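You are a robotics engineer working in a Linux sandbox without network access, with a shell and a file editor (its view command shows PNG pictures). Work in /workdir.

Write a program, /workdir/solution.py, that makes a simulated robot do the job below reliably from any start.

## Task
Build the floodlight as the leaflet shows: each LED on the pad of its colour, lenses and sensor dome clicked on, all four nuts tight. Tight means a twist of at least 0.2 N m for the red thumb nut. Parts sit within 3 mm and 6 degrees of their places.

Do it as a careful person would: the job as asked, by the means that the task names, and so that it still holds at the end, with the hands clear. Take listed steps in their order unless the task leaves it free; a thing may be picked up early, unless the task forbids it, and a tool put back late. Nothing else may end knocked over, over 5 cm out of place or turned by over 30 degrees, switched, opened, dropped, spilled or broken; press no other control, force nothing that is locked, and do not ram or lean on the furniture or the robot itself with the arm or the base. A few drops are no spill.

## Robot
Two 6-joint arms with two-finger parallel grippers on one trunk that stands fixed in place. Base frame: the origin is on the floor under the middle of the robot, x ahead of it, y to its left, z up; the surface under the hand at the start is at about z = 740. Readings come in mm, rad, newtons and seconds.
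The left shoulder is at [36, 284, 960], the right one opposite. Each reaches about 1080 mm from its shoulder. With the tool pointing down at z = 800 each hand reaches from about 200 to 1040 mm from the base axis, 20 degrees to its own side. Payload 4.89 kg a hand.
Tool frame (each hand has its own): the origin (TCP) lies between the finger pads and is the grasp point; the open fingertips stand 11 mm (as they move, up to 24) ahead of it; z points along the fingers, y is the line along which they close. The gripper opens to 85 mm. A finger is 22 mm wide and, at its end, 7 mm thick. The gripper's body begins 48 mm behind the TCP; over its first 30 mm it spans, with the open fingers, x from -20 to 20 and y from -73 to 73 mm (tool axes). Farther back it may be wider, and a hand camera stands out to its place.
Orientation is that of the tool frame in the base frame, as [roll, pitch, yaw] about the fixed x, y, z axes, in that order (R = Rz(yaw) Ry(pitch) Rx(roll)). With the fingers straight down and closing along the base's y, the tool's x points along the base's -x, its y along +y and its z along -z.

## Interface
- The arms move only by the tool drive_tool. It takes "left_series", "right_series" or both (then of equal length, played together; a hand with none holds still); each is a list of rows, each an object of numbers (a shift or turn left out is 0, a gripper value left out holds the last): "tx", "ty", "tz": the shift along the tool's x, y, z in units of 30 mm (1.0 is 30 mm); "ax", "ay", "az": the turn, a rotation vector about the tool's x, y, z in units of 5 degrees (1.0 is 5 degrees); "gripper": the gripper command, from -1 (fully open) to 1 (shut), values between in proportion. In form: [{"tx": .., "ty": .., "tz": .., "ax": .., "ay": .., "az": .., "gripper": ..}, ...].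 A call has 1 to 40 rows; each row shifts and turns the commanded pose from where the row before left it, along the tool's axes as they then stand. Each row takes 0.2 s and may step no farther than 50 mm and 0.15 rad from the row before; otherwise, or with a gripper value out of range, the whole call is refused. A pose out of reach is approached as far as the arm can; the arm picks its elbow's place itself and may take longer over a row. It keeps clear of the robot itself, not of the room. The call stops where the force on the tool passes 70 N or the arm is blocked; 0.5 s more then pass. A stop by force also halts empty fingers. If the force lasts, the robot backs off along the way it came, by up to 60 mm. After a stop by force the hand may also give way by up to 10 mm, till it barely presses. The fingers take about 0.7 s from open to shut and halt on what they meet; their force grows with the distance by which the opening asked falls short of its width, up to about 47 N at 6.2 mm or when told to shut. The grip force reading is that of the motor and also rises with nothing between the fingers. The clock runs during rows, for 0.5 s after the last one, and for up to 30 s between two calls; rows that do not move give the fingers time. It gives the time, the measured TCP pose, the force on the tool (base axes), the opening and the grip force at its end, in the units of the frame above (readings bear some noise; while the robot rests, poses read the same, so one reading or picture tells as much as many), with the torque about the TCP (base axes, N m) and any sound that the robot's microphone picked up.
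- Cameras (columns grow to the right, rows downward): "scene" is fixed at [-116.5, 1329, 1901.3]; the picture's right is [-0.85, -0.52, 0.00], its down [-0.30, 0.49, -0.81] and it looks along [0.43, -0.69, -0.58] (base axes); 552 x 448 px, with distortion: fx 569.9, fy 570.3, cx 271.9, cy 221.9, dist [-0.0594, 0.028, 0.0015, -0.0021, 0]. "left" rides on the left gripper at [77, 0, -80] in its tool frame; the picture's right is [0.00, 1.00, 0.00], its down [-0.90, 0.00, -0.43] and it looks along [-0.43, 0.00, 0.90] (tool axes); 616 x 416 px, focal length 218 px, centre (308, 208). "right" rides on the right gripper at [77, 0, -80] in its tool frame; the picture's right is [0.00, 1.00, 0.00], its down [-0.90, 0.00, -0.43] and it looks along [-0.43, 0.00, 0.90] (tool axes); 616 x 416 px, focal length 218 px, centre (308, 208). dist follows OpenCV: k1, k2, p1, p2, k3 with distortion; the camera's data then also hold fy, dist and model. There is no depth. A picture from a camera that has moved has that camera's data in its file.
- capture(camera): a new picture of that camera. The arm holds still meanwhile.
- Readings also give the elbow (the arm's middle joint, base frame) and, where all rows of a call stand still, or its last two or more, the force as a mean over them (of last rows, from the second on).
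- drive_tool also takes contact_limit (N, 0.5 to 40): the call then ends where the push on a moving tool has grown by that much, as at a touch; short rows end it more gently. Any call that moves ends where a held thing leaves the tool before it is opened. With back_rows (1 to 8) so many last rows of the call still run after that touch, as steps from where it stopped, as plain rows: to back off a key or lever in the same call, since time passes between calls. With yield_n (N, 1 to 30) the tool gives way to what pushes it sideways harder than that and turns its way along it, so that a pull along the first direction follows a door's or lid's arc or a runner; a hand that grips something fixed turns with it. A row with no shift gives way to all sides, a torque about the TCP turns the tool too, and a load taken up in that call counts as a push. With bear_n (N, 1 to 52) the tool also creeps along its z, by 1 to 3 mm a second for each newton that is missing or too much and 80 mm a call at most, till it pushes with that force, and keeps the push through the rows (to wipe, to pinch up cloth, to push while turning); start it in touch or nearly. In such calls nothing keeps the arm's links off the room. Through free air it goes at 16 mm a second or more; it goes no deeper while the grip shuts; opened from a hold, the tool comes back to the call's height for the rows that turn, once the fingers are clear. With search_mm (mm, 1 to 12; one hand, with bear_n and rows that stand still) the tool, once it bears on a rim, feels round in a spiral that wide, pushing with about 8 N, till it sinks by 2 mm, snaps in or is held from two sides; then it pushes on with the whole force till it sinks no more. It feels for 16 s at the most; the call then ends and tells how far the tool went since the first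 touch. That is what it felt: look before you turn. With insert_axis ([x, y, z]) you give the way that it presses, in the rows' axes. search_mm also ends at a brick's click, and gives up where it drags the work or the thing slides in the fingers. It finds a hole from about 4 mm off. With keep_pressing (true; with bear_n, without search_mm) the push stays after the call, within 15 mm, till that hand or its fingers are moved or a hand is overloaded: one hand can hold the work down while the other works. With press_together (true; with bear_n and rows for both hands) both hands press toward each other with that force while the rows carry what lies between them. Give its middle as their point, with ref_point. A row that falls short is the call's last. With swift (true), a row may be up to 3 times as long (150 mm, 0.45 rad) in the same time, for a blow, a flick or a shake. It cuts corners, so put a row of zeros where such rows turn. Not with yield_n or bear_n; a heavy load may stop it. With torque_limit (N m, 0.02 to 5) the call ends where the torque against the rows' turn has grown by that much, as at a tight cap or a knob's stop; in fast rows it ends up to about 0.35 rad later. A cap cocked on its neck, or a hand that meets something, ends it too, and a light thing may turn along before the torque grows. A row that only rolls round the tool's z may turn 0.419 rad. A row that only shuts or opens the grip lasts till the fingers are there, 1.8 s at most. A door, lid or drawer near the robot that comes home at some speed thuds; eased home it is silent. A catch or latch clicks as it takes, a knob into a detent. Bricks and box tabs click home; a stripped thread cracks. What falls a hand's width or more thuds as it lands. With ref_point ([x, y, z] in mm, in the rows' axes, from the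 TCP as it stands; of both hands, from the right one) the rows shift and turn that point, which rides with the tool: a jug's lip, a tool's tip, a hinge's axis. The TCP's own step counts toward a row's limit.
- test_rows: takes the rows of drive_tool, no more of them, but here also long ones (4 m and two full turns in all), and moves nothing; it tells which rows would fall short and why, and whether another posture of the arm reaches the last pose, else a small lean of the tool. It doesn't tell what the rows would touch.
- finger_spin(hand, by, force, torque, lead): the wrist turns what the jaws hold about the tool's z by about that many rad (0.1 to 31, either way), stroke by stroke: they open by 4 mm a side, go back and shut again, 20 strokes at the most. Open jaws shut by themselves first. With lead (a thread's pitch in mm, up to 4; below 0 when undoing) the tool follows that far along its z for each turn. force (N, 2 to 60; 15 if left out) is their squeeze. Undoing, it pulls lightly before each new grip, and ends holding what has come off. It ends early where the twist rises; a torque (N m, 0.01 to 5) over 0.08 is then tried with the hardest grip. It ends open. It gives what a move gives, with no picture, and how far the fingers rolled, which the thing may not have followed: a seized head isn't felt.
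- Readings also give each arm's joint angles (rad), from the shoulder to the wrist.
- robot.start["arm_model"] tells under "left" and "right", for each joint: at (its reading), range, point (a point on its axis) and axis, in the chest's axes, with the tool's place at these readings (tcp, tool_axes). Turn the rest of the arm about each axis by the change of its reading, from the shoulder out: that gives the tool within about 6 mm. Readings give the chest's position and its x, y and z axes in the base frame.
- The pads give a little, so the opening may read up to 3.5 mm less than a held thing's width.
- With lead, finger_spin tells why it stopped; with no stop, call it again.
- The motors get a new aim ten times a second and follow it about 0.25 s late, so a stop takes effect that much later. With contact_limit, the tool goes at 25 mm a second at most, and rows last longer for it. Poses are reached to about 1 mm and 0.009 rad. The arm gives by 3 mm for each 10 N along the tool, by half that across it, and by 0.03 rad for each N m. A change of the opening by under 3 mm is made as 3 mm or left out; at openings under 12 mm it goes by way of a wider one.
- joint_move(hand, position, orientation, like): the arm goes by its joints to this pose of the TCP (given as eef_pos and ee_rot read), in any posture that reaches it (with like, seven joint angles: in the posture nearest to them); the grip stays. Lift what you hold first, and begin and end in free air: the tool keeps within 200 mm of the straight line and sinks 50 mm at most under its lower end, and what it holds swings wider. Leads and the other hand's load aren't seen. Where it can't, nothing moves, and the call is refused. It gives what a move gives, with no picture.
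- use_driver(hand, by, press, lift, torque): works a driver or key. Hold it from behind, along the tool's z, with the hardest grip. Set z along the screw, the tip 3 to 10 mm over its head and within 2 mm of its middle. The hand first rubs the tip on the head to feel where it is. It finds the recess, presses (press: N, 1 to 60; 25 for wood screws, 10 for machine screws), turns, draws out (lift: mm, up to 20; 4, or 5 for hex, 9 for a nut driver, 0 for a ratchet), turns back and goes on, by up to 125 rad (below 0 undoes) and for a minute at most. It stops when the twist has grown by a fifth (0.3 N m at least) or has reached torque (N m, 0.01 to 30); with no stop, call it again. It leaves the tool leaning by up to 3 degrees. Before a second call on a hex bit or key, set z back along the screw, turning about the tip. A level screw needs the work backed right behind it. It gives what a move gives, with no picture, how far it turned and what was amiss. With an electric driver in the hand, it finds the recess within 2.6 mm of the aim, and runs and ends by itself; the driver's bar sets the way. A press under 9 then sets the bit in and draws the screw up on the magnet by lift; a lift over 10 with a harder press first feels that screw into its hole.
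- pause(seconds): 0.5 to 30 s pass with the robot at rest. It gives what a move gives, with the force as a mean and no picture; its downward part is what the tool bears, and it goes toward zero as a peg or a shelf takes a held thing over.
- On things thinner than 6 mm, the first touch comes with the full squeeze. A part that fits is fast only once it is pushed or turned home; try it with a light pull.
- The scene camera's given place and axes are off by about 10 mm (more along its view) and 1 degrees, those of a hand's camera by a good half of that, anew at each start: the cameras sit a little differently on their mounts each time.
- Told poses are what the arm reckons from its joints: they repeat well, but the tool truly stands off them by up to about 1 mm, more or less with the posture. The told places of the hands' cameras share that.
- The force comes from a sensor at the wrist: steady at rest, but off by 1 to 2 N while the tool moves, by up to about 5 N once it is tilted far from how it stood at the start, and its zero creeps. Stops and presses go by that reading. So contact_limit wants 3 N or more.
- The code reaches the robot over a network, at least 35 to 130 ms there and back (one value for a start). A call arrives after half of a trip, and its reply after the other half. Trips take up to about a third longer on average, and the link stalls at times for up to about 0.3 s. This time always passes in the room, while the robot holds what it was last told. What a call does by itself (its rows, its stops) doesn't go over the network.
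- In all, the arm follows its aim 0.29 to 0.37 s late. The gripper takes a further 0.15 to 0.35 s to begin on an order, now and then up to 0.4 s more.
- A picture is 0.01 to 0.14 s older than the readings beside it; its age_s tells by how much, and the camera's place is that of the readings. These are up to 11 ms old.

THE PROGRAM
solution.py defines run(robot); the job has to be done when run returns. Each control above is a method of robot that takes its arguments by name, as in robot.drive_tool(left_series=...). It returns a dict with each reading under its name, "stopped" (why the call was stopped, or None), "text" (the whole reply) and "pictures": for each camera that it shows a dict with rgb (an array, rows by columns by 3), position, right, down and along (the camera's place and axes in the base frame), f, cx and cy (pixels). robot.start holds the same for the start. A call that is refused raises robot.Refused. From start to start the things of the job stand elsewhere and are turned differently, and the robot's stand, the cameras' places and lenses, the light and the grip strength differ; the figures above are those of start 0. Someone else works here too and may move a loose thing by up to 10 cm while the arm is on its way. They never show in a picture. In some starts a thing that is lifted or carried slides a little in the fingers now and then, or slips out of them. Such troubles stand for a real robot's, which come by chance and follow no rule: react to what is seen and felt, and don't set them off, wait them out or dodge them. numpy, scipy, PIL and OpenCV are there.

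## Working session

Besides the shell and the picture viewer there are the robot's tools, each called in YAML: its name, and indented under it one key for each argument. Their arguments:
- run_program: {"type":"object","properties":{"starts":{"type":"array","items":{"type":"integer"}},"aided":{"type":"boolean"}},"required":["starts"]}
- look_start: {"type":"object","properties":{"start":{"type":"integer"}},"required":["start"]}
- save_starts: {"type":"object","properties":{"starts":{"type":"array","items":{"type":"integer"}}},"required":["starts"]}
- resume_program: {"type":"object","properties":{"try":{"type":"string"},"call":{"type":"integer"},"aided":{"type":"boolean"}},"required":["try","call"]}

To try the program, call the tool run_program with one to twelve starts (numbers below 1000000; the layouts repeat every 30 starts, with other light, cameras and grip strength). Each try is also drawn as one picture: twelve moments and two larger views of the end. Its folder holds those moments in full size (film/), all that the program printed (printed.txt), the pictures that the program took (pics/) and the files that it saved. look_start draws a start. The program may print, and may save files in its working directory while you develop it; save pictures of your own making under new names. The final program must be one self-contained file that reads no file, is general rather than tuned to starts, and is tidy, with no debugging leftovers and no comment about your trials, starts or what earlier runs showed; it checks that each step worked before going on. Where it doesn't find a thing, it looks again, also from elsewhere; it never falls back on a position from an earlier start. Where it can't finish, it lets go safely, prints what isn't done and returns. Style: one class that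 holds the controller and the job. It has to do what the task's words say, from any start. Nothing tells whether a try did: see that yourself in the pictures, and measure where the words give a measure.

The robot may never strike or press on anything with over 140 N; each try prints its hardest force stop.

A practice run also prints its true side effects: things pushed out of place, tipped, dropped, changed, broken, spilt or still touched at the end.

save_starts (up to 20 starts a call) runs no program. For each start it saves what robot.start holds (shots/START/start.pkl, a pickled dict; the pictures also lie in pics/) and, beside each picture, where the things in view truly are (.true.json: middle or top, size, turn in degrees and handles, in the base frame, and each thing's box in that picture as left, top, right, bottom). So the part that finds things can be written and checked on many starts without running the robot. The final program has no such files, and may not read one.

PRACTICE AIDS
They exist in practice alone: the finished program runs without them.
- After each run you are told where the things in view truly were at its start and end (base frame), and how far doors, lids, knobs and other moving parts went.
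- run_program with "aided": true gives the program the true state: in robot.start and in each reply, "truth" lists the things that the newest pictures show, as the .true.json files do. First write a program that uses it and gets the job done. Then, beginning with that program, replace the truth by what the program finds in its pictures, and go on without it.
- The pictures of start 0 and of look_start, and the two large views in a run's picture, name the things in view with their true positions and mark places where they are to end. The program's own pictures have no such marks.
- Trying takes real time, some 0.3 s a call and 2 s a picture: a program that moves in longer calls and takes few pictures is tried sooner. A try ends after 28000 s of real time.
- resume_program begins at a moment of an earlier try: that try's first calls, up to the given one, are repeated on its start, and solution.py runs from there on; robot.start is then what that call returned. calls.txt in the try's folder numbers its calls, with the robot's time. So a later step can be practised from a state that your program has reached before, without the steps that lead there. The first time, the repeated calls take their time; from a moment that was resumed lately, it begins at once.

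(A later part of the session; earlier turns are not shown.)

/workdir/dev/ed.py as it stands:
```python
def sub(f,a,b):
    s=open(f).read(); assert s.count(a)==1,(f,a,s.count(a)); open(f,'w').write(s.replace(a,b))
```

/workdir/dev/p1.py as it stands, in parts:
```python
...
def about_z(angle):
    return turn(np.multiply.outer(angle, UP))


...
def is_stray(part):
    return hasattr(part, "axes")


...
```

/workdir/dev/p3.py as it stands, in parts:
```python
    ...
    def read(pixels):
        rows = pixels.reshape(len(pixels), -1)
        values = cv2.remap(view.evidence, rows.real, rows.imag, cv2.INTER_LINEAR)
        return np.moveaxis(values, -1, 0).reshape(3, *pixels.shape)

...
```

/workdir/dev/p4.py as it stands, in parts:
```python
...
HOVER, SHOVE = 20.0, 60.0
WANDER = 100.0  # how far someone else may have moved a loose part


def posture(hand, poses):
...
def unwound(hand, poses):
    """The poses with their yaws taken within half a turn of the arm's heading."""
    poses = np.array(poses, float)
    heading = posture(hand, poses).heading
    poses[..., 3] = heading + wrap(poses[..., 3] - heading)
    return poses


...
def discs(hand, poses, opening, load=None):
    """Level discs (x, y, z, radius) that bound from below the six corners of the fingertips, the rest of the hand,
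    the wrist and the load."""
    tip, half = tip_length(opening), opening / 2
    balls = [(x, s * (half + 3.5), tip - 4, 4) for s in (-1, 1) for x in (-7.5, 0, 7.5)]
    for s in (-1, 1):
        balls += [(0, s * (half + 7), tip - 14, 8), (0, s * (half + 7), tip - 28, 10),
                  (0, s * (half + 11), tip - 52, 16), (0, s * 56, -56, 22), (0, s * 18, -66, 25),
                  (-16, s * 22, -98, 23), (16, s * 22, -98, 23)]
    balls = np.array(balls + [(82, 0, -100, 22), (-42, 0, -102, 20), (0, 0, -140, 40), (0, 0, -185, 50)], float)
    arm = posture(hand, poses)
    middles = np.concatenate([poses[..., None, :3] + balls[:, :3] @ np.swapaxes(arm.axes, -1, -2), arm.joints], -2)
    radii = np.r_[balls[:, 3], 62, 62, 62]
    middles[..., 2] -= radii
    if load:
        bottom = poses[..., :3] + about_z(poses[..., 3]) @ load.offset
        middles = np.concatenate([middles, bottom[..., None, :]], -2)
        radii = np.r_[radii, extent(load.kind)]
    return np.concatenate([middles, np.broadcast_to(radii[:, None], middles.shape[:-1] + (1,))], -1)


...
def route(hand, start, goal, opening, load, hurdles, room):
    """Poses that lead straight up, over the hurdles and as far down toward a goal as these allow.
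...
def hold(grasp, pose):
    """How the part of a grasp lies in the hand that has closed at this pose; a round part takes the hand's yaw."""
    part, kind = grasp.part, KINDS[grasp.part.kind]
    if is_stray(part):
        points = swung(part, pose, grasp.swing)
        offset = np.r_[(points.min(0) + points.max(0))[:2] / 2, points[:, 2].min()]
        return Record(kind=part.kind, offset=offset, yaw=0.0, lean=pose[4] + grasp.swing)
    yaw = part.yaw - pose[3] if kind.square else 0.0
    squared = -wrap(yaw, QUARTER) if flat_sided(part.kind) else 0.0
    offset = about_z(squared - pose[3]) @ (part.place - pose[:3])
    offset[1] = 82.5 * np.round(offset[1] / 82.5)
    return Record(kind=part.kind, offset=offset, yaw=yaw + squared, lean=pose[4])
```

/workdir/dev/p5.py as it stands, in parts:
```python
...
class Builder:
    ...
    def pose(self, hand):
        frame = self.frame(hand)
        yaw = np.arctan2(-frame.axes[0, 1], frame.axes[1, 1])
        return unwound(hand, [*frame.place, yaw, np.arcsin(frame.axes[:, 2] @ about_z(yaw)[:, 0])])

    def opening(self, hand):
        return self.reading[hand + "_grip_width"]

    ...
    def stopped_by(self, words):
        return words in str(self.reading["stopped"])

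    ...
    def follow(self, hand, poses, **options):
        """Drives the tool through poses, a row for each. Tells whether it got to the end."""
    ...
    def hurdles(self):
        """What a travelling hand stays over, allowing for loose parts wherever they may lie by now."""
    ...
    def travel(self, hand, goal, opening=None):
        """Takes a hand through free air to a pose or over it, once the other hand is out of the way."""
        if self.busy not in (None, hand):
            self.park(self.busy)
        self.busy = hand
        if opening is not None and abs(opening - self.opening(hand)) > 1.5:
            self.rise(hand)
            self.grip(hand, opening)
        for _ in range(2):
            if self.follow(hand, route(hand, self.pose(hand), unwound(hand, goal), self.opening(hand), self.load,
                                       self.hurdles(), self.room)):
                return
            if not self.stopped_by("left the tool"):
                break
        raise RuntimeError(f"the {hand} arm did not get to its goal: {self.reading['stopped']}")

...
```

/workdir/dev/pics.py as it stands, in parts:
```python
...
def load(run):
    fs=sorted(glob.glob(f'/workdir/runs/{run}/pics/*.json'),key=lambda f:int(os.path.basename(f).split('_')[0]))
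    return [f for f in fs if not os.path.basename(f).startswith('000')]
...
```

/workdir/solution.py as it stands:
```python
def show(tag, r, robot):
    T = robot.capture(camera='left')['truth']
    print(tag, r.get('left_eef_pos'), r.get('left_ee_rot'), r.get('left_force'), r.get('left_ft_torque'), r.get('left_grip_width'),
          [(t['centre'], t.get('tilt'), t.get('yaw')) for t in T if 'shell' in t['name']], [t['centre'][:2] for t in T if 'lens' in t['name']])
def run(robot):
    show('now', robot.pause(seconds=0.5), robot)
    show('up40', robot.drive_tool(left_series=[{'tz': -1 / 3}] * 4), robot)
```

```bash
cd /workdir/dev && cat devwrap.py build.py t_sim.py t_probe.py odd.py
```

```text
# ======== development wrapper
import pickle, time, traceback
np.set_printoptions(suppress=True, precision=2, linewidth=200)
INJECT = @INJECT@
LOG, OUT, CUR = [], [], [None]
def say(*a):
    OUT.append(' '.join(str(x) for x in a))
def _r(x):
    return np.round(np.asarray(x, float), 2).tolist()
def _copy(r):
    return None if r is None else Record(**{k: (v.copy() if isinstance(v, np.ndarray) else v) for k, v in vars(r).items()})
_fit = fit
def fit(views, edges, guess, span, swing=0.0):
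    r = _fit(views, edges, guess, span, swing)
    if len(views) == 1:
        say('   fit', getattr(views[0], 'idx', -1), 'n', len(edges), 'at', _r(r.place), 'd', _r((r.place - guess.place)[:2]), 'dyaw %.2f sc %.2f' % (np.degrees(r.yaw - guess.yaw), r.score))
        LOG.append(('fit', getattr(views[0], 'idx', -1), edges, Record(place=guess.place.copy(), yaw=guess.yaw), span, swing, _copy(r), CUR[0]))
    return r
_drift = drift
def drift(a, b, part):
    d = _drift(a, b, part); say('   drift', a.idx, b.idx, d); return d
_again = find_again
def find_again(views, name, near, *rest):
    t0 = time.process_time(); r = _again(views, name, near, *rest); b = B[0]
    LOG.append(('again', [v.idx for v in views], name, near.copy(), [_copy(p) for p in b.loose], b.fitted(), _copy(b.room), _copy(b.base), _copy(r)))
    T = [t for t in {str(t['centre']): t for ts in b.robot.truth for t in ts}.values() if name in t['name'] and not any(np.hypot(*(p.place[:2] - t['centre'][:2])) < 6 and p.kind == name for p in b.loose + b.fitted())]
    say('   again', views[0].idx, name, 'near', _r(near), '->', r and (_r(getattr(r, 'middle', r.place)), 'tilt %.0f' % np.degrees(np.arccos(np.clip(axes_of(r)[2, 2], -1, 1))), 'stray' if is_stray(r) else 'upright', round(float(r.score))),
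        'TRUE', [(t['centre'], t.get('tilt')) for t in T], '%.0fs' % (time.process_time() - t0))
    return r
B = [None]
class Spy:
    def __init__(s, r):
        s.r = r; s.start = r.start; s.Refused = r.Refused; s.n = 0; s.pic = None; s.truth = []; s.due = None
        s.rng = np.random.default_rng(int(r.start['pictures']['left']['rgb'].sum()) if 'left' in r.start.get('pictures', {}) else 1)
        s.kinds = INJECT[s.rng.integers(len(INJECT))] if INJECT else {}
        s.kinds = dict(s.kinds)
    def arm(s, kind):
        s.due = None
        if s.kinds.get(kind, 0) > 0 and s.rng.random() < 0.6:
            s.due = int(s.rng.integers(2, 24)); s.kind = kind
    def raw(s, name, **kw):
        s.n += 1; r = getattr(s.r, name)(**kw)
        if name == 'capture':
            s.pic = r; s.truth = s.truth[-4:] + [r.get('truth') or []]
        else:
            h = kw.get('hand') or ('left' if 'left_series' in kw else 'right'); rows = kw.get(h + '_series', [])
            say(' ', s.n, '%.0fs' % r['time_s'], h[0], name[:6], len(rows), {k: v for k, v in kw.items() if not k.endswith('series') and k != 'hand'} or '', r[h + '_eef_pos'], 'F', r[h + '_force'], 'w', r[h + '_grip_width'], (r['stopped'] or '')[:70], r.get('heard') or '', r.get('fingers rolled') or '')
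        return r
    def __getattr__(s, name):
        return lambda **kw: s.raw(name, **kw)
    def drive_tool(s, **kw):
        key = 'left_series' if 'left_series' in kw else 'right_series'; rows = kw[key]; load = B[0].load
        if s.due is not None and load and 'tx' in rows[0]:
            if s.due < len(rows):
                w = KINDS[load.kind].width; rows = [dict(r) for r in rows[:s.due + 3]]; rows[s.due]['gripper'] = 1 - 2 * (w + 8) / 85
                s.due = None; s.kinds[s.kind] -= 1; say('   INJECT', load.kind)
                s.raw('drive_tool', **{**kw, key: rows})
                return {**s.raw('pause', seconds=0.5), 'stopped': 'injected: the held thing left the tool'}
            s.due -= len(rows)
        return s.raw('drive_tool', **kw)
class Dev(Builder):
    def look(s, hand):
        v = Builder.look(s, hand); v.idx = sum(e[0] == 'view' for e in LOG); r = s.robot.pic
        p = dict(r['pictures'][hand]); p['rgb'] = cv2.imencode('.png', p['rgb'])[1]
        LOG.append(('view', v.idx, hand, p, v.tcp, v.tool, v.opening, s.mount[hand], r.get('truth'), s.robot.n, CUR[0]))
        say('   view', v.idx, 'call', s.robot.n); return v
    def fill_next(s):
        nxt = s.next_slot(); todo = s.robot.kinds.get('steal', ())
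        if nxt.step in todo and not s.gone:
            s.robot.kinds['steal'] = [x for x in todo if x != nxt.step]; s.account(); s.inspect(nxt.step)
            slot = [x for x in s.slots if x.step == nxt.step - 1][s.robot.rng.integers(4)]; slot.done = False
            part = changed(s.seat(slot), confirmed=True); s.loose.append(part); say('   INJECT steal', slot.kind, slot.middle)
            s.shift_aside([part], SIDE); s.account(); s.loose.pop(); slot.done = True
        Builder.fill_next(s)
    def build(s):
        if 'sag' in s.robot.kinds:
            s.get_bearings()
            for n in range(2):
                for _ in range(3):
                    try:
                        s.make_safe(); s.account(); g = s.grasps_of([p for p in s.loose if p.kind == 'shell'], [0.0])[0]
                        if not s.pick(g): continue
                        s.travel(g.hand, raised(s.pose(g.hand), 100)); s.look(g.hand); r = s.reading
                        print('shell', [(t['centre'][2], t.get('tilt')) for t in s.robot.truth[-1] if 'shell' in t['name']], _r(s.pose(g.hand)[2]), r[g.hand + '_grip_width'], r[g.hand + '_grip_force'])
                        s.put_down(g.hand, SIDE); break
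                    except RuntimeError as e: print(e)
            s.attempt(s.pull_base)
            for n in range(2): s.make_safe(); s.fill_next()
            return
        if 'drops' not in s.robot.kinds: return Builder.build(s)
        s.get_bearings(); rng = s.robot.rng; plan = s.robot.kinds['drops']
        for k in rng.permutation(len(plan)):
            name, where = plan[k].split('@'); name = rng.choice(['cool', 'warm']) if name == 'led' else name
            try:
                s.make_safe()
                tgt = {'base': s.base}.get(where) or [p for p in s.loose if p.kind == where][-1]
                g = next(g for g in s.grasps_of([p for p in s.loose if p.kind == name and p is not tgt], [0.0]) if SIDE[g.hand] * tgt.place[1] > -120)
                if not s.pick(g): continue
                xy = tgt.place[:2] + rng.uniform(-1, 1, 2) * (80 if where in ('base', *LARGE) else 20); say('   INJECT', plan[k])
                s.travel(g.hand, np.r_[xy, s.room.table + rng.uniform(15, 70) - s.load.offset[2], s.pose(g.hand)[3:]]); s.let_go(g.hand)
                for n in range(3):
                    try: s.make_safe(); s.account(); say('! OK'); break
                    except RuntimeError as e: say('! retry', e)
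                else:
                    say('! LOST'); s.make_safe(); s.gone = None
                    T = [t for ts in s.robot.truth for t in ts]; s.loose = [p for p in s.loose if not is_stray(p)]
                    for nm, c in (Counter(x.kind for x in s.open_slots()) - Counter(p.kind for p in s.loose)).items():
                        for x in [x for x in s.slots if x.kind == nm][:c]: s.slots = [y for y in s.slots if y is not x]
            except (StopIteration, IndexError): pass
            except RuntimeError as e:
                say('! prep', e); s.attempt(s.account)
def _trace(name):
    f = getattr(Builder, name)
    def g(s, *a):
        show = [(x.kind, _r(getattr(x, 'middle', getattr(x, 'place', 0)))) if hasattr(x, 'kind') else (x.hand, x.part.kind, _r(x.pose), x.opening, round(float(x.merit), 1), _r(x.swing)) if hasattr(x, 'merit') else _r(x) if isinstance(x, np.ndarray) else x if isinstance(x, (str, int, float)) else '.' for x in a]
        old = CUR[0]; CUR[0] = name; say('>', name, *show)
        try: r = f(s, *a)
        except RuntimeError as e:
            if not hasattr(e, 'told'): e.told = 1; say('!', name, e)
            raise
        finally: CUR[0] = old
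        if name == 'feel': say('< feel %.2f' % r[0], 'miss', _r((s.pose(a[0]) - a[1])[[0, 1, 3]]))
        if name == 'get_bearings': say('< parts', len(s.loose), 'table', s.room.table, 'base', _r(s.base.place), [(p.kind, _r(p.place[:2])) for p in s.loose])
        if name == 'take_stock': say('! stock missing', dict(Counter(x.kind for x in s.open_slots()) - Counter(p.kind for p in s.loose)))
        if name == 'check': say('< check', r)
        if name == 'pick' and r:
            say('< load', _r(s.load.offset), round(s.load.yaw, 3))
            if is_stray(a[0].part): s.robot.due = None
            else: s.robot.arm(s.load.kind)
        return r
    setattr(Dev, name, g)
for _n in 'take_stock bring make_room pick put_down shift_aside set_in check feel get_bearings pull_base calibrate_hand screw_down sight look_for fasten push_aside'.split(): _trace(_n)
_print = print
def print(*a):
    say('PRINT', *a)
    if not str(a[0]).startswith('Trying'): _print(*a)
def run(robot):
    t0 = time.time(); b = B[0] = Dev(Spy(robot))
    try: b.run()
    except Exception: print(traceback.format_exc()[-900:])
    finally:
        print('calls', b.robot.n, 'sim %.0f s' % b.reading['time_s'], 'real %.0f s' % (time.time() - t0), 'retries', sum(l.startswith('PRINT Trying') for l in OUT))
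        open('trace.txt', 'w').write('\n'.join(OUT) + '\n')
        for k in range(0, len(LOG), 70): pickle.dump(LOG[k:k + 70], open('log%02d.pkl' % (k // 70), 'wb'))
import sys,mk
P={'sag':{'sag':1},'steal':{'steal':[1,2]},'d1':{'drops':'lens@front lens@front reflector@front reflector@shell nut@front nut@shell dome@front dome@shell dome@base led@shell lens@lens reflector@reflector nut@base lens@shell'.split()},'d2':{'drops':'front@base shell@base front@lens shell@reflector shell@nut front@nut dome@base dome@base nut@base nut@base'.split()},'a':{'cool':1,'warm':1,'reflector':4,'lens':4,'shell':1,'front':2,'nut':3,'dome':2},'b':{'lens':4,'shell':2,'front':3,'nut':5,'dome':3},'led':{'cool':2,'warm':2},'ref':{'reflector':4},'lens':{'lens':4},'large':{'shell':2,'front':2,'dome':2},'nut':{'nut':4,'dome':2}}
inj=[{k:n for p in a.split('+') for k,n in P[p].items()} for a in sys.argv[1:] if a!='final']
open('/workdir/solution.py','w').write(mk.source()+('' if 'final' in sys.argv else open(mk.D+'/devwrap.py').read().replace('@INJECT@',repr(inj))))
"""idealised run of the job's logic: t_sim.py MOVES seed layouts..."""
import pickle,time,numpy as np,mk,sys
M=mk.module(); R=M.Record; LAY=pickle.load(open('LAY2.pkl','rb'))
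np.set_printoptions(precision=2,suppress=True,linewidth=200)
class Sim(M.Builder):
    def __init__(b,k,moves=0,seed=0):
        c,parts=LAY[k]; b.rng=np.random.default_rng([k,seed]); b.moves=moves; b.log=[]; b.robot=R(Refused=KeyError)
        b.base=R(place=np.array([c[0],c[1],740.]),yaw=0.0,pads=['cool','warm','cool','warm'])
        b.room=R(table=740.,xs=(c[0]-400,c[0]+400),ys=(c[1]-605,c[1]+605),leaflet=R(x=c[0]+205,ys=(c[1]-210,c[1]+210)))
        b.slots=M.leaflet_slots(b.base.pads); b.load=b.gone=b.busy=None; b.tried=[]; b.fast=False
        b.loose=[R(kind=n,place=np.array([*xy,740.]),yaw=yaw,confirmed=False) for n,xy,yaw,_ in parts]
        b.at=np.array([500,0,900,0,0.]); b.moved=set(); b.snap=None
    def get_bearings(b): pass
    def pose(b,hand): return b.at
    def travel(b,hand,goal,opening=None): b.at=np.array(goal,float); b.busy=hand
    def rise(b,hand): pass
    def lower(b,hand,pose,step=5):
        if b.gone and np.linalg.norm((pose-b.at)[:2])>30:
            b.log.append('push'); b.gone.place[:2]+=(pose-b.at)[:2]*0.8
        b.at=pose; return True
    def settle(b,*a): pass
    def follow(b,hand,poses,**k): b.at=poses[-1]; return True
    def feel(b,hand,pose,h): b.at=pose; return 0,0
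    def ease(b,*a): pass
    def grip(b,*a): pass
    def inspect(b,step): pass
    def take_stock(b): pass
    def sight(b,hand,slot): return b.seat(slot)
    def track_down(b,name): return M.changed(b.gone,confirmed=True)
    def check(b,slot): return True
    def set_in(b,hand,seat): b.load=None
    def pick(b,g):
        p=g.part
        if b.rng.random()<b.moves/19 and id(p) not in b.moved:
            for _ in range(30):
                a=b.rng.uniform(0,6.3); q=M.changed(p,place=p.place+b.rng.uniform(30,100)*np.array([np.cos(a),np.sin(a),0]))
                if M.clearance(M.outline_discs(q),b.obstacles(p))>6 and q.place[0]>b.room.xs[0]+M.extent(p.kind):
                    p.place=q.place; b.moved.add(id(p)); return False
        b.forget(p); b.tried.append(g.pose); b.at=g.pose; b.busy=g.hand
        b.load=M.changed(M.hold(g,g.pose),part=p); b.gone=None; b.last=g; return True
    def put_down(b,hand,*a):
        g=b.last; b.log.append('%s%d,%d/%.1f'%(g.part.kind[:3],*g.part.place[:2],g.pose[4])); M.Builder.put_down(b,hand,*a)
    def attempt(b,action,*a):
        for n in range(3):
            try: b.make_safe(); return action(*a)
            except RuntimeError as e: b.log.append('!%s %s'%(e,b.gone and b.gone.place[:2].round()))
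        raise RuntimeError('FAIL')
if __name__=='__main__':
    moves=float(sys.argv[1]); seeds=eval(sys.argv[2])
    for k in map(int,sys.argv[3:]):
      for seed in seeds:
        b=Sim(k,moves,seed); t0=time.time(); x=b.base.place[0]
        try: b.build(); ok='ok'
        except RuntimeError as e: ok='FAIL'
        print(k,seed,ok,'%d>%d'%(x,b.base.place[0]),'%.0fs'%(time.time()-t0),' '.join(b.log)[:330],flush=True)
import glob,re,collections,sys,numpy as np
rows=[]; res=collections.defaultdict(list)
for d in sorted(x for a in sys.argv[1:] for x in glob.glob(f'/workdir/runs/{a}*')):
    try: L=open(d+'/trace.txt').read().split('\n')
    except OSError: continue
    H=collections.defaultdict(list); kind=None
    for l in L:
        if l.startswith('> check'): kind=re.search(r"\('(\w+)",l)[1]; last=None
        elif l.startswith('> feel'): hand=l.split()[2]
        elif l.startswith('< feel'): last=(hand,float(l.split()[2]))
        elif l.startswith('< check True') and last: H[last[0]].append((kind,last[1]))
    m={h:np.median([v for _,v in x]) for h,x in H.items() if len(x)>2}
    for h in m:
        for k,v in H[h]: res[k].append(v-m[h])
    rows.append((m.get('left',np.nan),m.get('right',np.nan)))
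r=np.array(rows); print(len(r),'mean',np.nanmean(r,0).round(2),'sd',np.nanstd(r,0).round(2),'min',np.nanmin(r,0),'max',np.nanmax(r,0))
for k,v in res.items(): print(k,len(v),np.percentile(v,[0,5,50,95,100]).round(2))
"""only the unusual events of runs"""
import sys,re,glob,numpy as np,ast
for d in sorted(x for a in sys.argv[1:] for x in glob.glob(f'/workdir/runs/{a}*')):
    L=open(d+'/trace.txt').read().split('\n'); out=[]; inj=sum('INJECT' in l for l in L); sl=sum(l.startswith('!') and 'slipped' in l for l in L)
    for l in L:
        if l.startswith('!') and 'slipped' not in l and 'missing {}' not in l: out.append(re.sub(r'the | part| fingers','',l[2:])[:48])
        elif l.startswith('> push_aside') or l.startswith('> make_room'): out.append(l[2:12])
        elif 'again' in l and '->' in l and not l.startswith('PRINT'):
            m=re.match(r"\s+again (\d+) (\w+) near (\[.*?\]) -> \((\[.*?\]), 'tilt (\d+)', '(\w+)', (-?\d+)\) TRUE (\[.*\])",l)
            if not m: continue
            near,p,T=(ast.literal_eval(m[k]) for k in (3,4,8)); sc=int(m[7])
            ok=any(np.hypot(*np.subtract(t[0],p)[:2])<4 and abs(t[1]-int(m[5]))<12 for t in T)
            if sc>=8 and (T and not ok or sc<=17): out.append(f'{m[1]}:{m[2][:4]} t{m[5]} z{p[2]-740:.0f} s{sc}'+('' if ok or not T else ' WRONG'))
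    o=[]
    for x in out:
        if o and o[-1][0]==x: o[-1][1]+=1
        else: o.append([x,1])
    print(d[-12:],f'inj {inj} real {sl-inj}:','; '.join(x+(f' x{n}' if n>1 else '') for x,n in o)[:900])
```

```bash
cd /workdir/dev && export OMP_NUM_THREADS=1 OPENBLAS_NUM_THREADS=1 && python - <<'E'
from ed import sub
sub('p4.py','''WANDER = 100.0  # how far someone else may have moved a loose part
''','''WANDER = 100.0  # how far someone else may have moved a loose part
SAG = 22.0  # how far the rim of a large part may sink as it tilts in the fingers
''')
sub('p4.py','''about_z(poses[..., 3]) @ load.offset
        middles''','''about_z(poses[..., 3]) @ load.offset - UP * load.sag
        middles''')
sub('p4.py','''    part, kind = grasp.part, KINDS[grasp.part.kind]
    if is_stray(part):
        points = swung''','''    part, kind, sag = grasp.part, KINDS[grasp.part.kind], SAG * (grasp.part.kind in LARGE)
    if is_stray(part):
        points = swung''')
sub('p4.py','''yaw=0.0, lean=pose[4] + grasp.swing)''','''yaw=0.0, lean=pose[4] + grasp.swing, sag=2 * sag)''')
sub('p4.py','''yaw=yaw + squared, lean=pose[4])''','''yaw=yaw + squared, lean=pose[4], sag=sag)''')
sub('p5.py','''        """Takes a hand through free air to a pose or over it, once the other hand is out of the way."""
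''','''        """Takes a hand through free air to a pose or over it, once the other hand is out of the way.

        A large load that may hang askew is carried by feel, and higher after a touch.
        """
''')
sub('p5.py','''        for _ in range(2):
            if self.follow(hand, route(hand, self.pose(hand), unwound(hand, goal), self.opening(hand), self.load,
                                       self.hurdles(), self.room)):
                return
            if not self.stopped_by("left the tool"):
                break
''','''        for _ in range(3):
            path = route(hand, self.pose(hand), unwound(hand, goal), self.opening(hand), self.load, self.hurdles(),
                         self.room)
            by_feel = {"contact_limit": 7} if self.load and self.load.sag > SAG else {}
            if self.follow(hand, path, **by_feel):
                return
            if self.load and self.load.sag:
                self.load.sag = min(self.load.sag + SAG, 6 * SAG)
            elif not self.stopped_by("left the tool"):
                break
''')
E
awk 'length>120{print FILENAME": "FNR}' p?.py; cat pics.py; ls ../runs | tail -16; cat ../runs/029_start215/printed.txt
```

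```text
"""pics.py RUN a b = list tool poses of the pictures a..b ; pics.py RUN show i j k"""
import sys,glob,json,os,numpy as np,cv2
np.set_printoptions(precision=1,suppress=True)
def load(run):
    fs=sorted(glob.glob(f'/workdir/runs/{run}/pics/*.json'),key=lambda f:int(os.path.basename(f).split('_')[0]))
    return [f for f in fs if not os.path.basename(f).startswith('000')]
def tcp(f):
    j=json.load(open(f)); j=j.get('camera',j) if isinstance(j.get('camera'),dict) else j
    r,d,a,p=(np.array(j[k],float) for k in ('right','down','along','position'))
    x=-0.9*d-0.43*a; z=-0.43*d+0.9*a; x/=np.linalg.norm(x); z/=np.linalg.norm(z)
    return p-77*x+80*z,np.arctan2(-r[0],r[1]),np.arccos(-z[2])
if __name__=='__main__':
    fs=load(sys.argv[1])
    if sys.argv[2]=='show':
        ims=[cv2.imread(fs[int(i)][:-4]+'png') for i in sys.argv[3:]]
        for i,im in zip(sys.argv[3:],ims): cv2.putText(im,i,(5,25),0,0.8,(0,255,255),2)
        ims+=[ims[0]*0]*(len(ims)%2); cv2.imwrite('m.png',np.vstack([np.hstack(ims[k:k+2]) for k in range(0,len(ims),2)]))
    else:
        for i in range(int(sys.argv[2]),int(sys.argv[3])):
            p,y,l=tcp(fs[i]); print(i,os.path.basename(fs[i])[:-5],p,'%.2f %.2f'%(y,l))
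028_start161
028_start164
029_start210
029_start211
029_start212
029_start213
029_start214
029_start215
029_start216
029_start217
029_start218
029_start219
030_start215
030_start216
030_start218
031_start218
Trying again: the lens part did not sit right.
Trying again: the front part does not go into its seat.
Trying again: the nut part has slipped out of the fingers.
Trying again: the nut part did not sit right.
The floodlight is built.
```

```bash
cd /workdir/runs/029_start215 && ls | head; wc -l calls.txt; grep -n "search_mm" calls.txt | cut -c1-200; sed -n 1,3p calls.txt | cut -c1-200; ls pics | wc -l
```

```text
calls.txt
film
film.png
pics
printed.txt
solution.py
940 calls.txt
1 2.9 s drive_tool
2 5.7 s drive_tool
3 7.8 s drive_tool
368
```

```bash
cd /workdir/dev && python pics.py 029_start215 78 135 | awk '{printf "%s | ", $0; if (NR%2==0) print ""}'
```

```text
78 460_right [842.3   0.9 900. ] 0.01 0.00 | 79 464_right [ 557.9 -178.8  791.8] 0.26 0.00 | 
80 468_right [ 558.2 -178.6  765.5] 0.26 0.00 | 81 470_right [842.4   0.3 842.4] -0.00 0.00 | 
82 486_right [842.9   1.3 899.2] -0.00 0.01 | 83 497_right [770.3 -71.3 900.3] 0.00 0.00 | 
84 501_right [ 664.4 -315.4  792.4] 0.00 0.00 | 85 506_right [ 664.3 -315.5  764.7] 0.00 0.00 | 
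86 508_right [770.7 -71.4 840.8] 0.00 0.00 | 87 522_right [770.6 -71.4 899.3] 0.00 0.00 | 
88 533_right [801.2 -18.5 880. ] -2.11 0.00 | 89 535_right [734.2 -24.1 880.6] -0.92 0.00 | 
90 537_right [713.6 -88.5 879.6] 0.29 0.00 | 91 539_right [ 766.9 -129.5  879.3] 1.49 0.00 | 
92 541_right [825.  -95.4 880. ] 2.68 0.00 | 93 548_right [771.1 -70.9 830.2] -0.00 0.00 | 
94 563_right [639.6 -36.9 879.3] -2.07 0.01 | 95 565_right [572.7 -44.9 879.8] -0.87 0.01 | 
96 567_right [ 556.1 -109.7  879.7] 0.33 0.01 | 97 569_right [ 610.2 -149.4  878.8] 1.53 0.01 | 
98 572_right [ 668.  -112.6  879.5] 2.73 0.00 | 99 575_right [772.4 -71.9 901.2] 0.03 0.01 | 
100 583_right [770.1   1.  899.9] -0.00 0.00 | 101 597_left [773.6 -68.9 899. ] 0.01 0.00 | 
102 601_left [614.  -89.4 791.7] -0.52 0.00 | 103 608_left [612.6 -89.  764.2] -0.52 0.01 | 
104 610_left [771.1 -69.  841.2] 0.01 0.01 | 105 624_left [771.2 -68.7 898. ] 0.01 0.01 | 
106 634_right [769.9   0.8 900.6] 0.01 0.01 | 107 638_right [ 881.8 -410.6  791.9] -0.13 0.01 | 
108 644_right [ 881.6 -411.8  764.6] -0.14 0.00 | 109 646_right [770.6   0.3 841.6] 0.01 0.01 | 
110 662_right [769.5   0.4 899.1] 0.01 0.01 | 111 673_left [807.2 -34.  897.9] -0.01 0.00 | 
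112 677_left [572.1 323.1 828.3] -0.00 0.00 | 113 682_left [572.4 323.9 790.9] -0.00 0.00 | 
114 684_left [724.9 -35.4 891.6] -1.57 0.00 | 115 693_left [807.2 -32.7 924.5] -0.01 0.00 | 
116 709_right [806.8 -35.1 899.6] -0.01 0.00 | 117 713_right [ 902.9 -241.7  799. ] -0.00 0.01 | 
118 720_right [ 902.3 -241.7  769.4] 0.00 0.01 | 119 722_right [806.  -35.7 871.3] -0.26 0.01 | 
120 744_right [ 607.9 -131.   883.2] -2.20 0.01 | 121 746_right [ 540.3 -129.8  884.5] -1.00 0.01 | 
122 748_right [ 514.7 -192.6  884.2] 0.20 0.00 | 123 750_right [ 563.6 -239.4  884.3] 1.40 0.00 | 
124 752_right [ 624.7 -209.8  883.4] 2.60 0.00 | 125 756_right [806.  -36.  899.9] 0.00 0.00 | 
126 760_right [ 574.3 -180.   799. ] 0.26 0.00 | 127 764_right [ 573.4 -180.7  769.1] 0.26 0.00 | 
128 766_right [805.9 -35.9 871.6] -0.22 0.00 | 129 773_right [806.5 -35.7 900.2] -0.00 0.00 | 
130 779_right [ 874.8 -104.   899.2] 0.00 0.00 | 131 783_right [ 811.2 -389.9  794.6] -0.13 0.01 | 
132 787_right [ 809.9 -390.5  767.7] -0.13 0.00 | 133 793_right [ 874.2 -103.5  899.9] -0.01 0.00 | 
134 797_right [894.8 -72.4 880.6] -2.21 0.00 | 
```

```bash
cd /workdir/dev && python pics.py 029_start215 show 85 86 87 88 118 119
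```

```text
(no output)
```

View /workdir/dev/m.png

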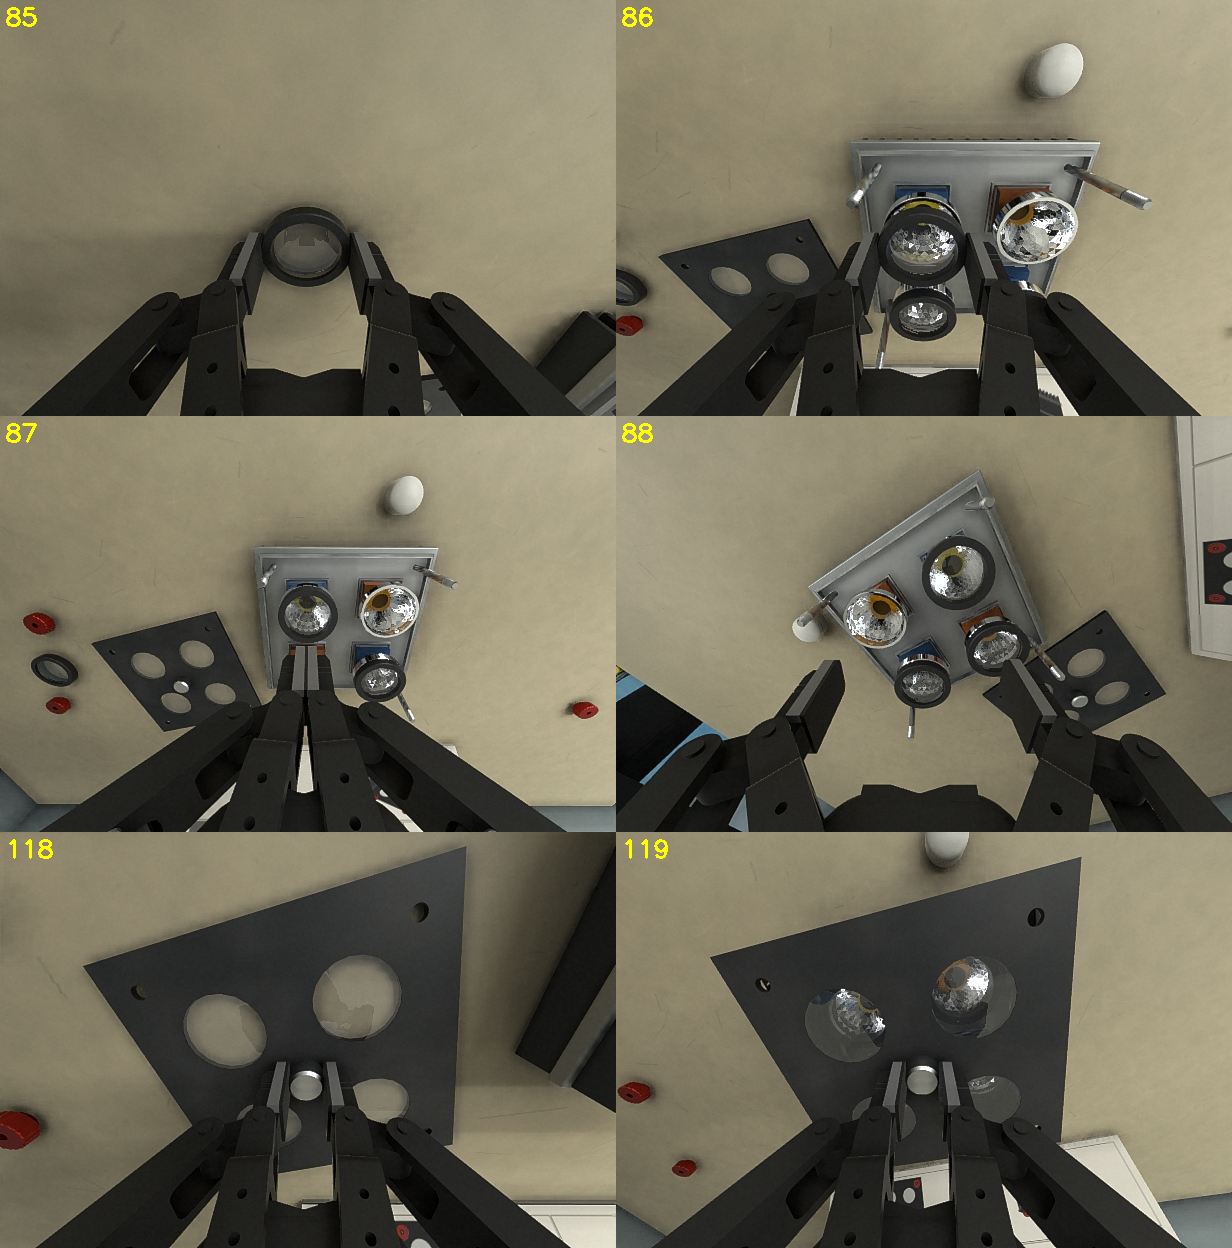

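```bash
cd /workdir/dev && export OMP_NUM_THREADS=1 OPENBLAS_NUM_THREADS=1 && python t_sim.py 0 "[0]" 0 8 && python build.py large && python -c "
import ast;ast.parse(open('/workdir/solution.py').read())"
```

```text
0 0 ok 700>700 3s nut623,-470/0.3 nut785,-453/0.1
8 0 ok 750>750 2s len945,-559/0.1
```

run_program:
  starts: [216,218,215,165,166,167]
  aided: true

```text
start 216: the program ran to its end; ended at 2127 s after 846 calls; force stops 0; side effects: none; picture: runs/032_start216/film.png
truly, at the start (base frame, mm): warm flood led middle [544.0, 13.0, 746.0], turned -98.0 degrees; flood reflector middle [657.0, 171.0, 756.0], turned 28.0 degrees; cool flood led middle [656.0, -40.0, 746.0], turned 112.0 degrees; flood reflector middle [671.0, 323.0, 756.0], turned -126.0 degrees; warm flood led middle [650.0, -392.0, 746.0], turned 171.0 degrees; flood reflector middle [628.0, 73.0, 756.0], turned -97.0 degrees; cool flood led middle [578.0, -148.0, 746.0], turned -152.0 degrees; flood reflector middle [900.0, 334.0, 756.0], turned 162.0 degrees; floodlight shell middle [877.0, 175.0, 763.0], turned -90.0 degrees; floodlight front middle [821.0, -307.0, 748.0], turned -95.0 degrees; flood lens middle [671.0, -253.0, 745.0], turned -68.0 degrees; red thumb nut middle [668.0, 240.0, 747.0], turned -132.0 degrees; flood lens middle [786.0, -571.0, 745.0], turned -41.0 degrees; red thumb nut middle [570.0, 103.0, 747.0], turned -178.0 degrees; flood lens middle [656.0, -128.0, 745.0], turned -63.0 degrees; red thumb nut middle [681.0, -457.0, 747.0], turned -100.0 degrees
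truly, at the end (base frame, mm): warm flood led middle [761.0, -49.0, 776.0], turned -90.0 degrees; flood reflector middle [833.0, -48.0, 791.0], turned -9.0 degrees; cool flood led middle [833.0, -48.0, 776.0], turned 90.0 degrees; flood reflector middle [761.0, -121.0, 791.0], turned -125.0 degrees; warm flood led middle [833.0, -120.0, 776.0], turned -180.0 degrees; flood reflector middle [834.0, -120.0, 791.0], turned -119.0 degrees; flood reflector middle [761.0, -49.0, 791.0], turned 162.0 degrees; floodlight shell middle [797.0, -84.0, 793.0], turned -90.0 degrees; floodlight front middle [797.0, -83.0, 824.0], turned -90.0 degrees; flood lens middle [833.0, -48.0, 810.0], turned -67.0 degrees; red thumb nut middle [729.0, -152.0, 827.0], turned -147.0 degrees; flood lens middle [761.0, -49.0, 810.0], turned -3.0 degrees; red thumb nut middle [865.0, -152.0, 827.0], turned 129.0 degrees; flood lens middle [834.0, -120.0, 810.0], turned -69.0 degrees; red thumb nut middle [729.0, -16.0, 827.0], turned -93.0 degrees; flood lens middle [761.0, -121.0, 810.0], turned 150.0 degrees
The floodlight is built.
calls 846 sim 2127 s real 2755 s retries 4

start 218: the program ran to its end; ended at 3068 s after 1352 calls; force stops 0; side effects: none; picture: runs/032_start218/film.png
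truly, at the start (base frame, mm): warm flood led middle [490.0, 90.0, 746.0], turned -176.0 degrees; flood reflector middle [496.0, 246.0, 756.0], turned -123.0 degrees; cool flood led middle [666.0, -381.0, 746.0], turned -144.0 degrees; flood reflector middle [541.0, -85.0, 756.0], turned 170.0 degrees; warm flood led middle [616.0, -295.0, 746.0], turned -60.0 degrees; flood reflector middle [883.0, 312.0, 756.0], turned -68.0 degrees; cool flood led middle [609.0, -45.0, 746.0], turned -113.0 degrees; flood reflector middle [641.0, 275.0, 756.0], turned -79.0 degrees; floodlight shell middle [738.0, 114.0, 763.0], turned 96.0 degrees; floodlight front middle [799.0, -283.0, 748.0], turned -93.0 degrees; flood lens middle [671.0, -464.0, 745.0], turned -40.0 degrees; red thumb nut middle [597.0, 207.0, 747.0], turned -88.0 degrees; flood lens middle [774.0, -440.0, 745.0], turned -94.0 degrees; red thumb nut middle [460.0, 4.0, 747.0], turned -154.0 degrees; flood lens middle [543.0, -235.0, 745.0], turned 89.0 degrees; red thumb nut middle [623.0, -140.0, 747.0], turned -86.0 degrees
truly, at the end (base frame, mm): warm flood led middle [714.0, -51.0, 776.0], turned -180.0 degrees; flood reflector middle [715.0, -123.0, 791.0], turned -115.0 degrees; flood reflector middle [787.0, -123.0, 791.0], turned 149.0 degrees; flood reflector middle [714.0, -51.0, 791.0], turned -55.0 degrees; flood reflector middle [786.0, -51.0, 791.0], turned -68.0 degrees; floodlight shell middle [750.0, -87.0, 793.0], turned 0.0 degrees; floodlight front middle [750.0, -87.0, 824.0], turned 180.0 degrees; flood lens middle [715.0, -123.0, 810.0], turned -24.0 degrees; red thumb nut middle [682.0, -19.0, 827.0], turned -98.0 degrees; flood lens middle [786.0, -51.0, 810.0], turned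 -74.0 degrees; red thumb nut middle [682.0, -155.0, 827.0], turned -145.0 degrees; flood lens middle [787.0, -123.0, 810.0], turned 83.0 degrees; red thumb nut middle [818.0, -155.0, 827.0], turned -117.0 degrees; flood lens middle [714.0, -51.0, 810.0], turned 0.0 degrees; red thumb nut middle [818.0, -19.0, 827.0], turned 170.0 degrees; sensor dome middle [750.0, -87.0, 832.0], turned 105.0 degrees
The floodlight is built.
calls 1352 sim 3068 s real 3593 s retries 11

start 215: the program ran to its end; ended at 2892 s after 1177 calls; force stops 0; side effects: none; picture: runs/032_start215/film.png
truly, at the start (base frame, mm): warm flood led middle [724.0, -228.0, 746.0], turned -140.0 degrees; flood reflector middle [660.0, 240.0, 756.0], turned -162.0 degrees; cool flood led middle [606.0, 326.0, 746.0], turned 41.0 degrees; flood reflector middle [995.0, 442.0, 756.0], turned 73.0 degrees; warm flood led middle [615.0, 109.0, 746.0], turned -67.0 degrees; flood reflector middle [712.0, 83.0, 756.0], turned -2.0 degrees; cool flood led middle [985.0, 67.0, 746.0], turned -143.0 degrees; flood reflector middle [812.0, 109.0, 756.0], turned -115.0 degrees; floodlight shell middle [945.0, 195.0, 763.0], turned -90.0 degrees; floodlight front middle [902.0, -242.0, 748.0], turned -75.0 degrees; flood lens middle [882.0, -411.0, 745.0], turned -164.0 degrees; red thumb nut middle [715.0, 359.0, 747.0], turned -144.0 degrees; flood lens middle [558.0, -179.0, 745.0], turned 161.0 degrees; red thumb nut middle [951.0, 338.0, 747.0], turned -69.0 degrees; flood lens middle [638.0, -114.0, 745.0], turned -65.0 degrees; red thumb nut middle [1008.0, -488.0, 747.0], turned 91.0 degrees
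truly, at the end (base frame, mm): warm flood led middle [768.0, 1.0, 776.0], turned 180.0 degrees; flood reflector middle [768.0, -71.0, 791.0], turned -155.0 degrees; cool flood led middle [840.0, 0.0, 776.0], turned 0.0 degrees; flood reflector middle [768.0, 1.0, 791.0], turned 74.0 degrees; warm flood led middle [840.0, -71.0, 776.0], turned -90.0 degrees; flood reflector middle [839.0, -71.0, 791.0], turned -33.0 degrees; cool flood led middle [768.0, -71.0, 776.0], turned -90.0 degrees; flood reflector middle [841.0, 1.0, 791.0], turned -100.0 degrees; floodlight shell middle [803.0, -35.0, 793.0], turned -90.0 degrees; floodlight front middle [805.0, -35.0, 824.0], turned -90.0 degrees; flood lens middle [768.0, 1.0, 810.0], turned -156.0 degrees; red thumb nut middle [872.0, 32.0, 827.0], turned -174.0 degrees; flood lens middle [841.0, 1.0, 810.0], turned -174.0 degrees; red thumb nut middle [736.0, 33.0, 827.0], turned -119.0 degrees; flood lens middle [839.0, -71.0, 810.0], turned -80.0 degrees; red thumb nut middle [871.0, -104.0, 827.0], turned 95.0 degrees
The floodlight is built.
calls 1177 sim 2892 s real 3337 s retries 8

start 165: the program ran to its end; ended at 1758 s after 686 calls; force stops 0; side effects: none; picture: runs/032_start165/film.png
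truly, at the start (base frame, mm): warm flood led middle [431.0, 104.0, 746.0], turned 11.0 degrees; flood reflector middle [615.0, 205.0, 756.0], turned 176.0 degrees; cool flood led middle [545.0, 213.0, 746.0], turned -96.0 degrees; flood reflector middle [767.0, 367.0, 756.0], turned -67.0 degrees; warm flood led middle [509.0, 5.0, 746.0], turned 94.0 degrees; flood reflector middle [589.0, 354.0, 756.0], turned -18.0 degrees; cool flood led middle [486.0, -86.0, 746.0], turned 111.0 degrees; flood reflector middle [344.0, 116.0, 756.0], turned 132.0 degrees; floodlight shell middle [741.0, 223.0, 763.0], turned -90.0 degrees; floodlight front middle [661.0, -198.0, 748.0], turned 16.0 degrees; flood lens middle [508.0, -237.0, 745.0], turned 89.0 degrees; red thumb nut middle [597.0, 143.0, 747.0], turned -29.0 degrees; flood lens middle [389.0, -193.0, 745.0], turned -112.0 degrees; red thumb nut middle [579.0, 273.0, 747.0], turned 145.0 degrees; flood lens middle [504.0, 86.0, 745.0], turned -20.0 degrees; red thumb nut middle [651.0, -468.0, 747.0], turned 5.0 degrees
truly, at the end (base frame, mm): warm flood led middle [614.0, 52.0, 776.0], turned 0.0 degrees; flood reflector middle [685.0, -20.0, 791.0], turned -175.0 degrees; cool flood led middle [614.0, -20.0, 776.0], turned -90.0 degrees; flood reflector middle [614.0, 52.0, 791.0], turned -74.0 degrees; flood reflector middle [614.0, -20.0, 791.0], turned -24.0 degrees; flood reflector middle [687.0, 52.0, 791.0], turned 163.0 degrees; floodlight shell middle [650.0, 16.0, 793.0], turned -90.0 degrees; floodlight front middle [650.0, 15.0, 824.0], turned 0.0 degrees; flood lens middle [687.0, 52.0, 810.0], turned 81.0 degrees; red thumb nut middle [718.0, -52.0, 827.0], turned 32.0 degrees; flood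 lens middle [614.0, -20.0, 810.0], turned -126.0 degrees; red thumb nut middle [718.0, 84.0, 827.0], turned 122.0 degrees; flood lens middle [685.0, -20.0, 810.0], turned -57.0 degrees; red thumb nut middle [582.0, 83.0, 827.0], turned 47.0 degrees; flood lens middle [614.0, 52.0, 810.0], turned 43.0 degrees; red thumb nut middle [582.0, -53.0, 827.0], turned 146.0 degrees
The floodlight is built.
calls 686 sim 1758 s real 2369 s retries 2

start 166: the program ran to its end; ended at 2263 s after 869 calls; force stops 0; side effects: none; picture: runs/032_start166/film.png
truly, at the start (base frame, mm): warm flood led middle [826.0, -39.0, 746.0], turned 112.0 degrees; flood reflector middle [838.0, 390.0, 756.0], turned -111.0 degrees; cool flood led middle [513.0, -60.0, 746.0], turned 14.0 degrees; flood reflector middle [550.0, 366.0, 756.0], turned 159.0 degrees; warm flood led middle [598.0, -333.0, 746.0], turned 127.0 degrees; flood reflector middle [367.0, 127.0, 756.0], turned 149.0 degrees; cool flood led middle [646.0, 98.0, 746.0], turned -111.0 degrees; flood reflector middle [529.0, 129.0, 756.0], turned -32.0 degrees; floodlight shell middle [787.0, 165.0, 763.0], turned -87.0 degrees; floodlight front middle [770.0, -255.0, 748.0], turned -93.0 degrees; flood lens middle [927.0, -321.0, 745.0], turned 159.0 degrees; red thumb nut middle [673.0, 376.0, 747.0], turned 145.0 degrees; flood lens middle [402.0, -235.0, 745.0], turned -63.0 degrees; red thumb nut middle [614.0, 207.0, 747.0], turned 39.0 degrees; flood lens middle [714.0, -505.0, 745.0], turned -8.0 degrees; red thumb nut middle [626.0, -514.0, 747.0], turned 162.0 degrees
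truly, at the end (base frame, mm): warm flood led middle [736.0, -70.0, 776.0], turned 90.0 degrees; flood reflector middle [663.0, 2.0, 791.0], turned -111.0 degrees; cool flood led middle [736.0, 2.0, 776.0], turned 0.0 degrees; flood reflector middle [663.0, -70.0, 791.0], turned 152.0 degrees; warm flood led middle [663.0, 2.0, 776.0], turned 90.0 degrees; flood reflector middle [736.0, 2.0, 791.0], turned 169.0 degrees; cool flood led middle [663.0, -70.0, 776.0], turned 180.0 degrees; flood reflector middle [735.0, -70.0, 791.0], turned -70.0 degrees; floodlight shell middle [699.0, -35.0, 793.0], turned 180.0 degrees; floodlight front middle [700.0, -35.0, 824.0], turned -90.0 degrees; flood lens middle [663.0, -70.0, 810.0], turned 122.0 degrees; red thumb nut middle [631.0, -103.0, 827.0], turned 147.0 degrees; flood lens middle [736.0, 2.0, 810.0], turned -71.0 degrees; red thumb nut middle [767.0, -103.0, 827.0], turned 32.0 degrees; flood lens middle [663.0, 2.0, 810.0], turned 30.0 degrees; red thumb nut middle [768.0, 33.0, 827.0], turned -145.0 degrees
The floodlight is built.
calls 869 sim 2263 s real 2867 s retries 6

start 167: the program ran to its end; ended at 2125 s after 794 calls; force stops 0; side effects: none; picture: runs/032_start167/film.png
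truly, at the start (base frame, mm): warm flood led middle [757.0, -248.0, 746.0], turned 67.0 degrees; flood reflector middle [724.0, 110.0, 756.0], turned 147.0 degrees; cool flood led middle [587.0, -101.0, 746.0], turned -83.0 degrees; flood reflector middle [489.0, 179.0, 756.0], turned -87.0 degrees; warm flood led middle [933.0, 96.0, 746.0], turned 145.0 degrees; flood reflector middle [732.0, 401.0, 756.0], turned 178.0 degrees; cool flood led middle [494.0, -284.0, 746.0], turned 81.0 degrees; flood reflector middle [578.0, 103.0, 756.0], turned -65.0 degrees; floodlight shell middle [902.0, 317.0, 763.0], turned -21.0 degrees; floodlight front middle [889.0, -286.0, 748.0], turned -87.0 degrees; flood lens middle [680.0, -166.0, 745.0], turned 96.0 degrees; red thumb nut middle [941.0, -6.0, 747.0], turned 136.0 degrees; flood lens middle [900.0, -513.0, 745.0], turned 28.0 degrees; red thumb nut middle [670.0, 195.0, 747.0], turned 43.0 degrees; flood lens middle [613.0, -426.0, 745.0], turned 8.0 degrees; red thumb nut middle [770.0, -429.0, 747.0], turned 116.0 degrees
truly, at the end (base frame, mm): flood reflector middle [836.0, -72.0, 791.0], turned 110.0 degrees; flood reflector middle [764.0, -72.0, 791.0], turned -73.0 degrees; flood reflector middle [764.0, 1.0, 791.0], turned 172.0 degrees; cool flood led middle [764.0, -71.0, 776.0], turned 90.0 degrees; flood reflector middle [837.0, 1.0, 791.0], turned -102.0 degrees; floodlight shell middle [800.0, -35.0, 793.0], turned -90.0 degrees; floodlight front middle [800.0, -36.0, 824.0], turned -90.0 degrees; flood lens middle [836.0, -72.0, 810.0], turned 89.0 degrees; red thumb nut middle [732.0, -103.0, 827.0], turned -167.0 degrees; flood lens middle [764.0, 1.0, 810.0], turned 88.0 degrees; red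 thumb nut middle [868.0, 33.0, 827.0], turned 29.0 degrees; flood lens middle [764.0, -72.0, 810.0], turned 24.0 degrees; red thumb nut middle [732.0, 33.0, 827.0], turned 110.0 degrees; flood lens middle [837.0, 1.0, 810.0], turned -61.0 degrees; red thumb nut middle [868.0, -103.0, 827.0], turned 45.0 degrees; sensor dome middle [800.0, -36.0, 832.0], turned 105.0 degrees
The floodlight is built.
calls 794 sim 2125 s real 2745 s retries 2
```

```bash
cd /workdir/dev; python odd.py 032; python t_probe.py 032; python t_probe.py 027 | head -1; grep -c "contact_limit': 7" ../runs/032*/trace.txt; grep "contact_limit': 7" ../runs/032*/trace.txt | grep -i "touch\|contact \|push" | cut -c1-220 | head
```

```text
032_start165 inj 2 real 0: 
032_start166 inj 2 real 2: pick warm is not where it was
032_start167 inj 2 real 0: stock missing {'front': 1}
032_start215 inj 3 real 3: make_room ; stock missing {'cool': 1, 'nut': 1}; pick reflector is not where it was
032_start216 inj 3 real 0: stock missing {'nut': 1}
032_start218 inj 5 real 0: set_in front does not go into its seat; stock missing {'front': 1, 'dome': 1}; 152:fron t6 z95 s17; 209:dome t90 z15 s9; pick fingers did not close on dome x2
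6 mean [-0.27 -0.14] sd [0.09 0.12] min [-0.41 -0.3 ] max [-0.16   0.015]
warm 16 [-0.1  -0.1   0.    0.16  0.2 ]
cool 16 [-0.28 -0.11  0.04  0.18  0.4 ]
lens 24 [-0.3  -0.2  -0.02  0.1   0.1 ]
front 6 [-0.04 -0.02  0.08  0.18  0.18]
nut 24 [0.16 0.16 0.38 0.58 0.74]
reflector 28 [-0.3  -0.28 -0.11  0.    0.  ]
shell 6 [-0.1  -0.08  0.06  0.24  0.28]
dome 6 [-0.4  -0.4  -0.32 -0.13 -0.1 ]
10 mean [-0.2  -0.34] sd [0.1  0.44] min [-0.33  -1.165] max [-0.06  0.22]
../runs/032_start165/trace.txt:0
../runs/032_start166/trace.txt:3
../runs/032_start167/trace.txt:0
../runs/032_start215/trace.txt:3
../runs/032_start216/trace.txt:3
../runs/032_start218/trace.txt:6
```

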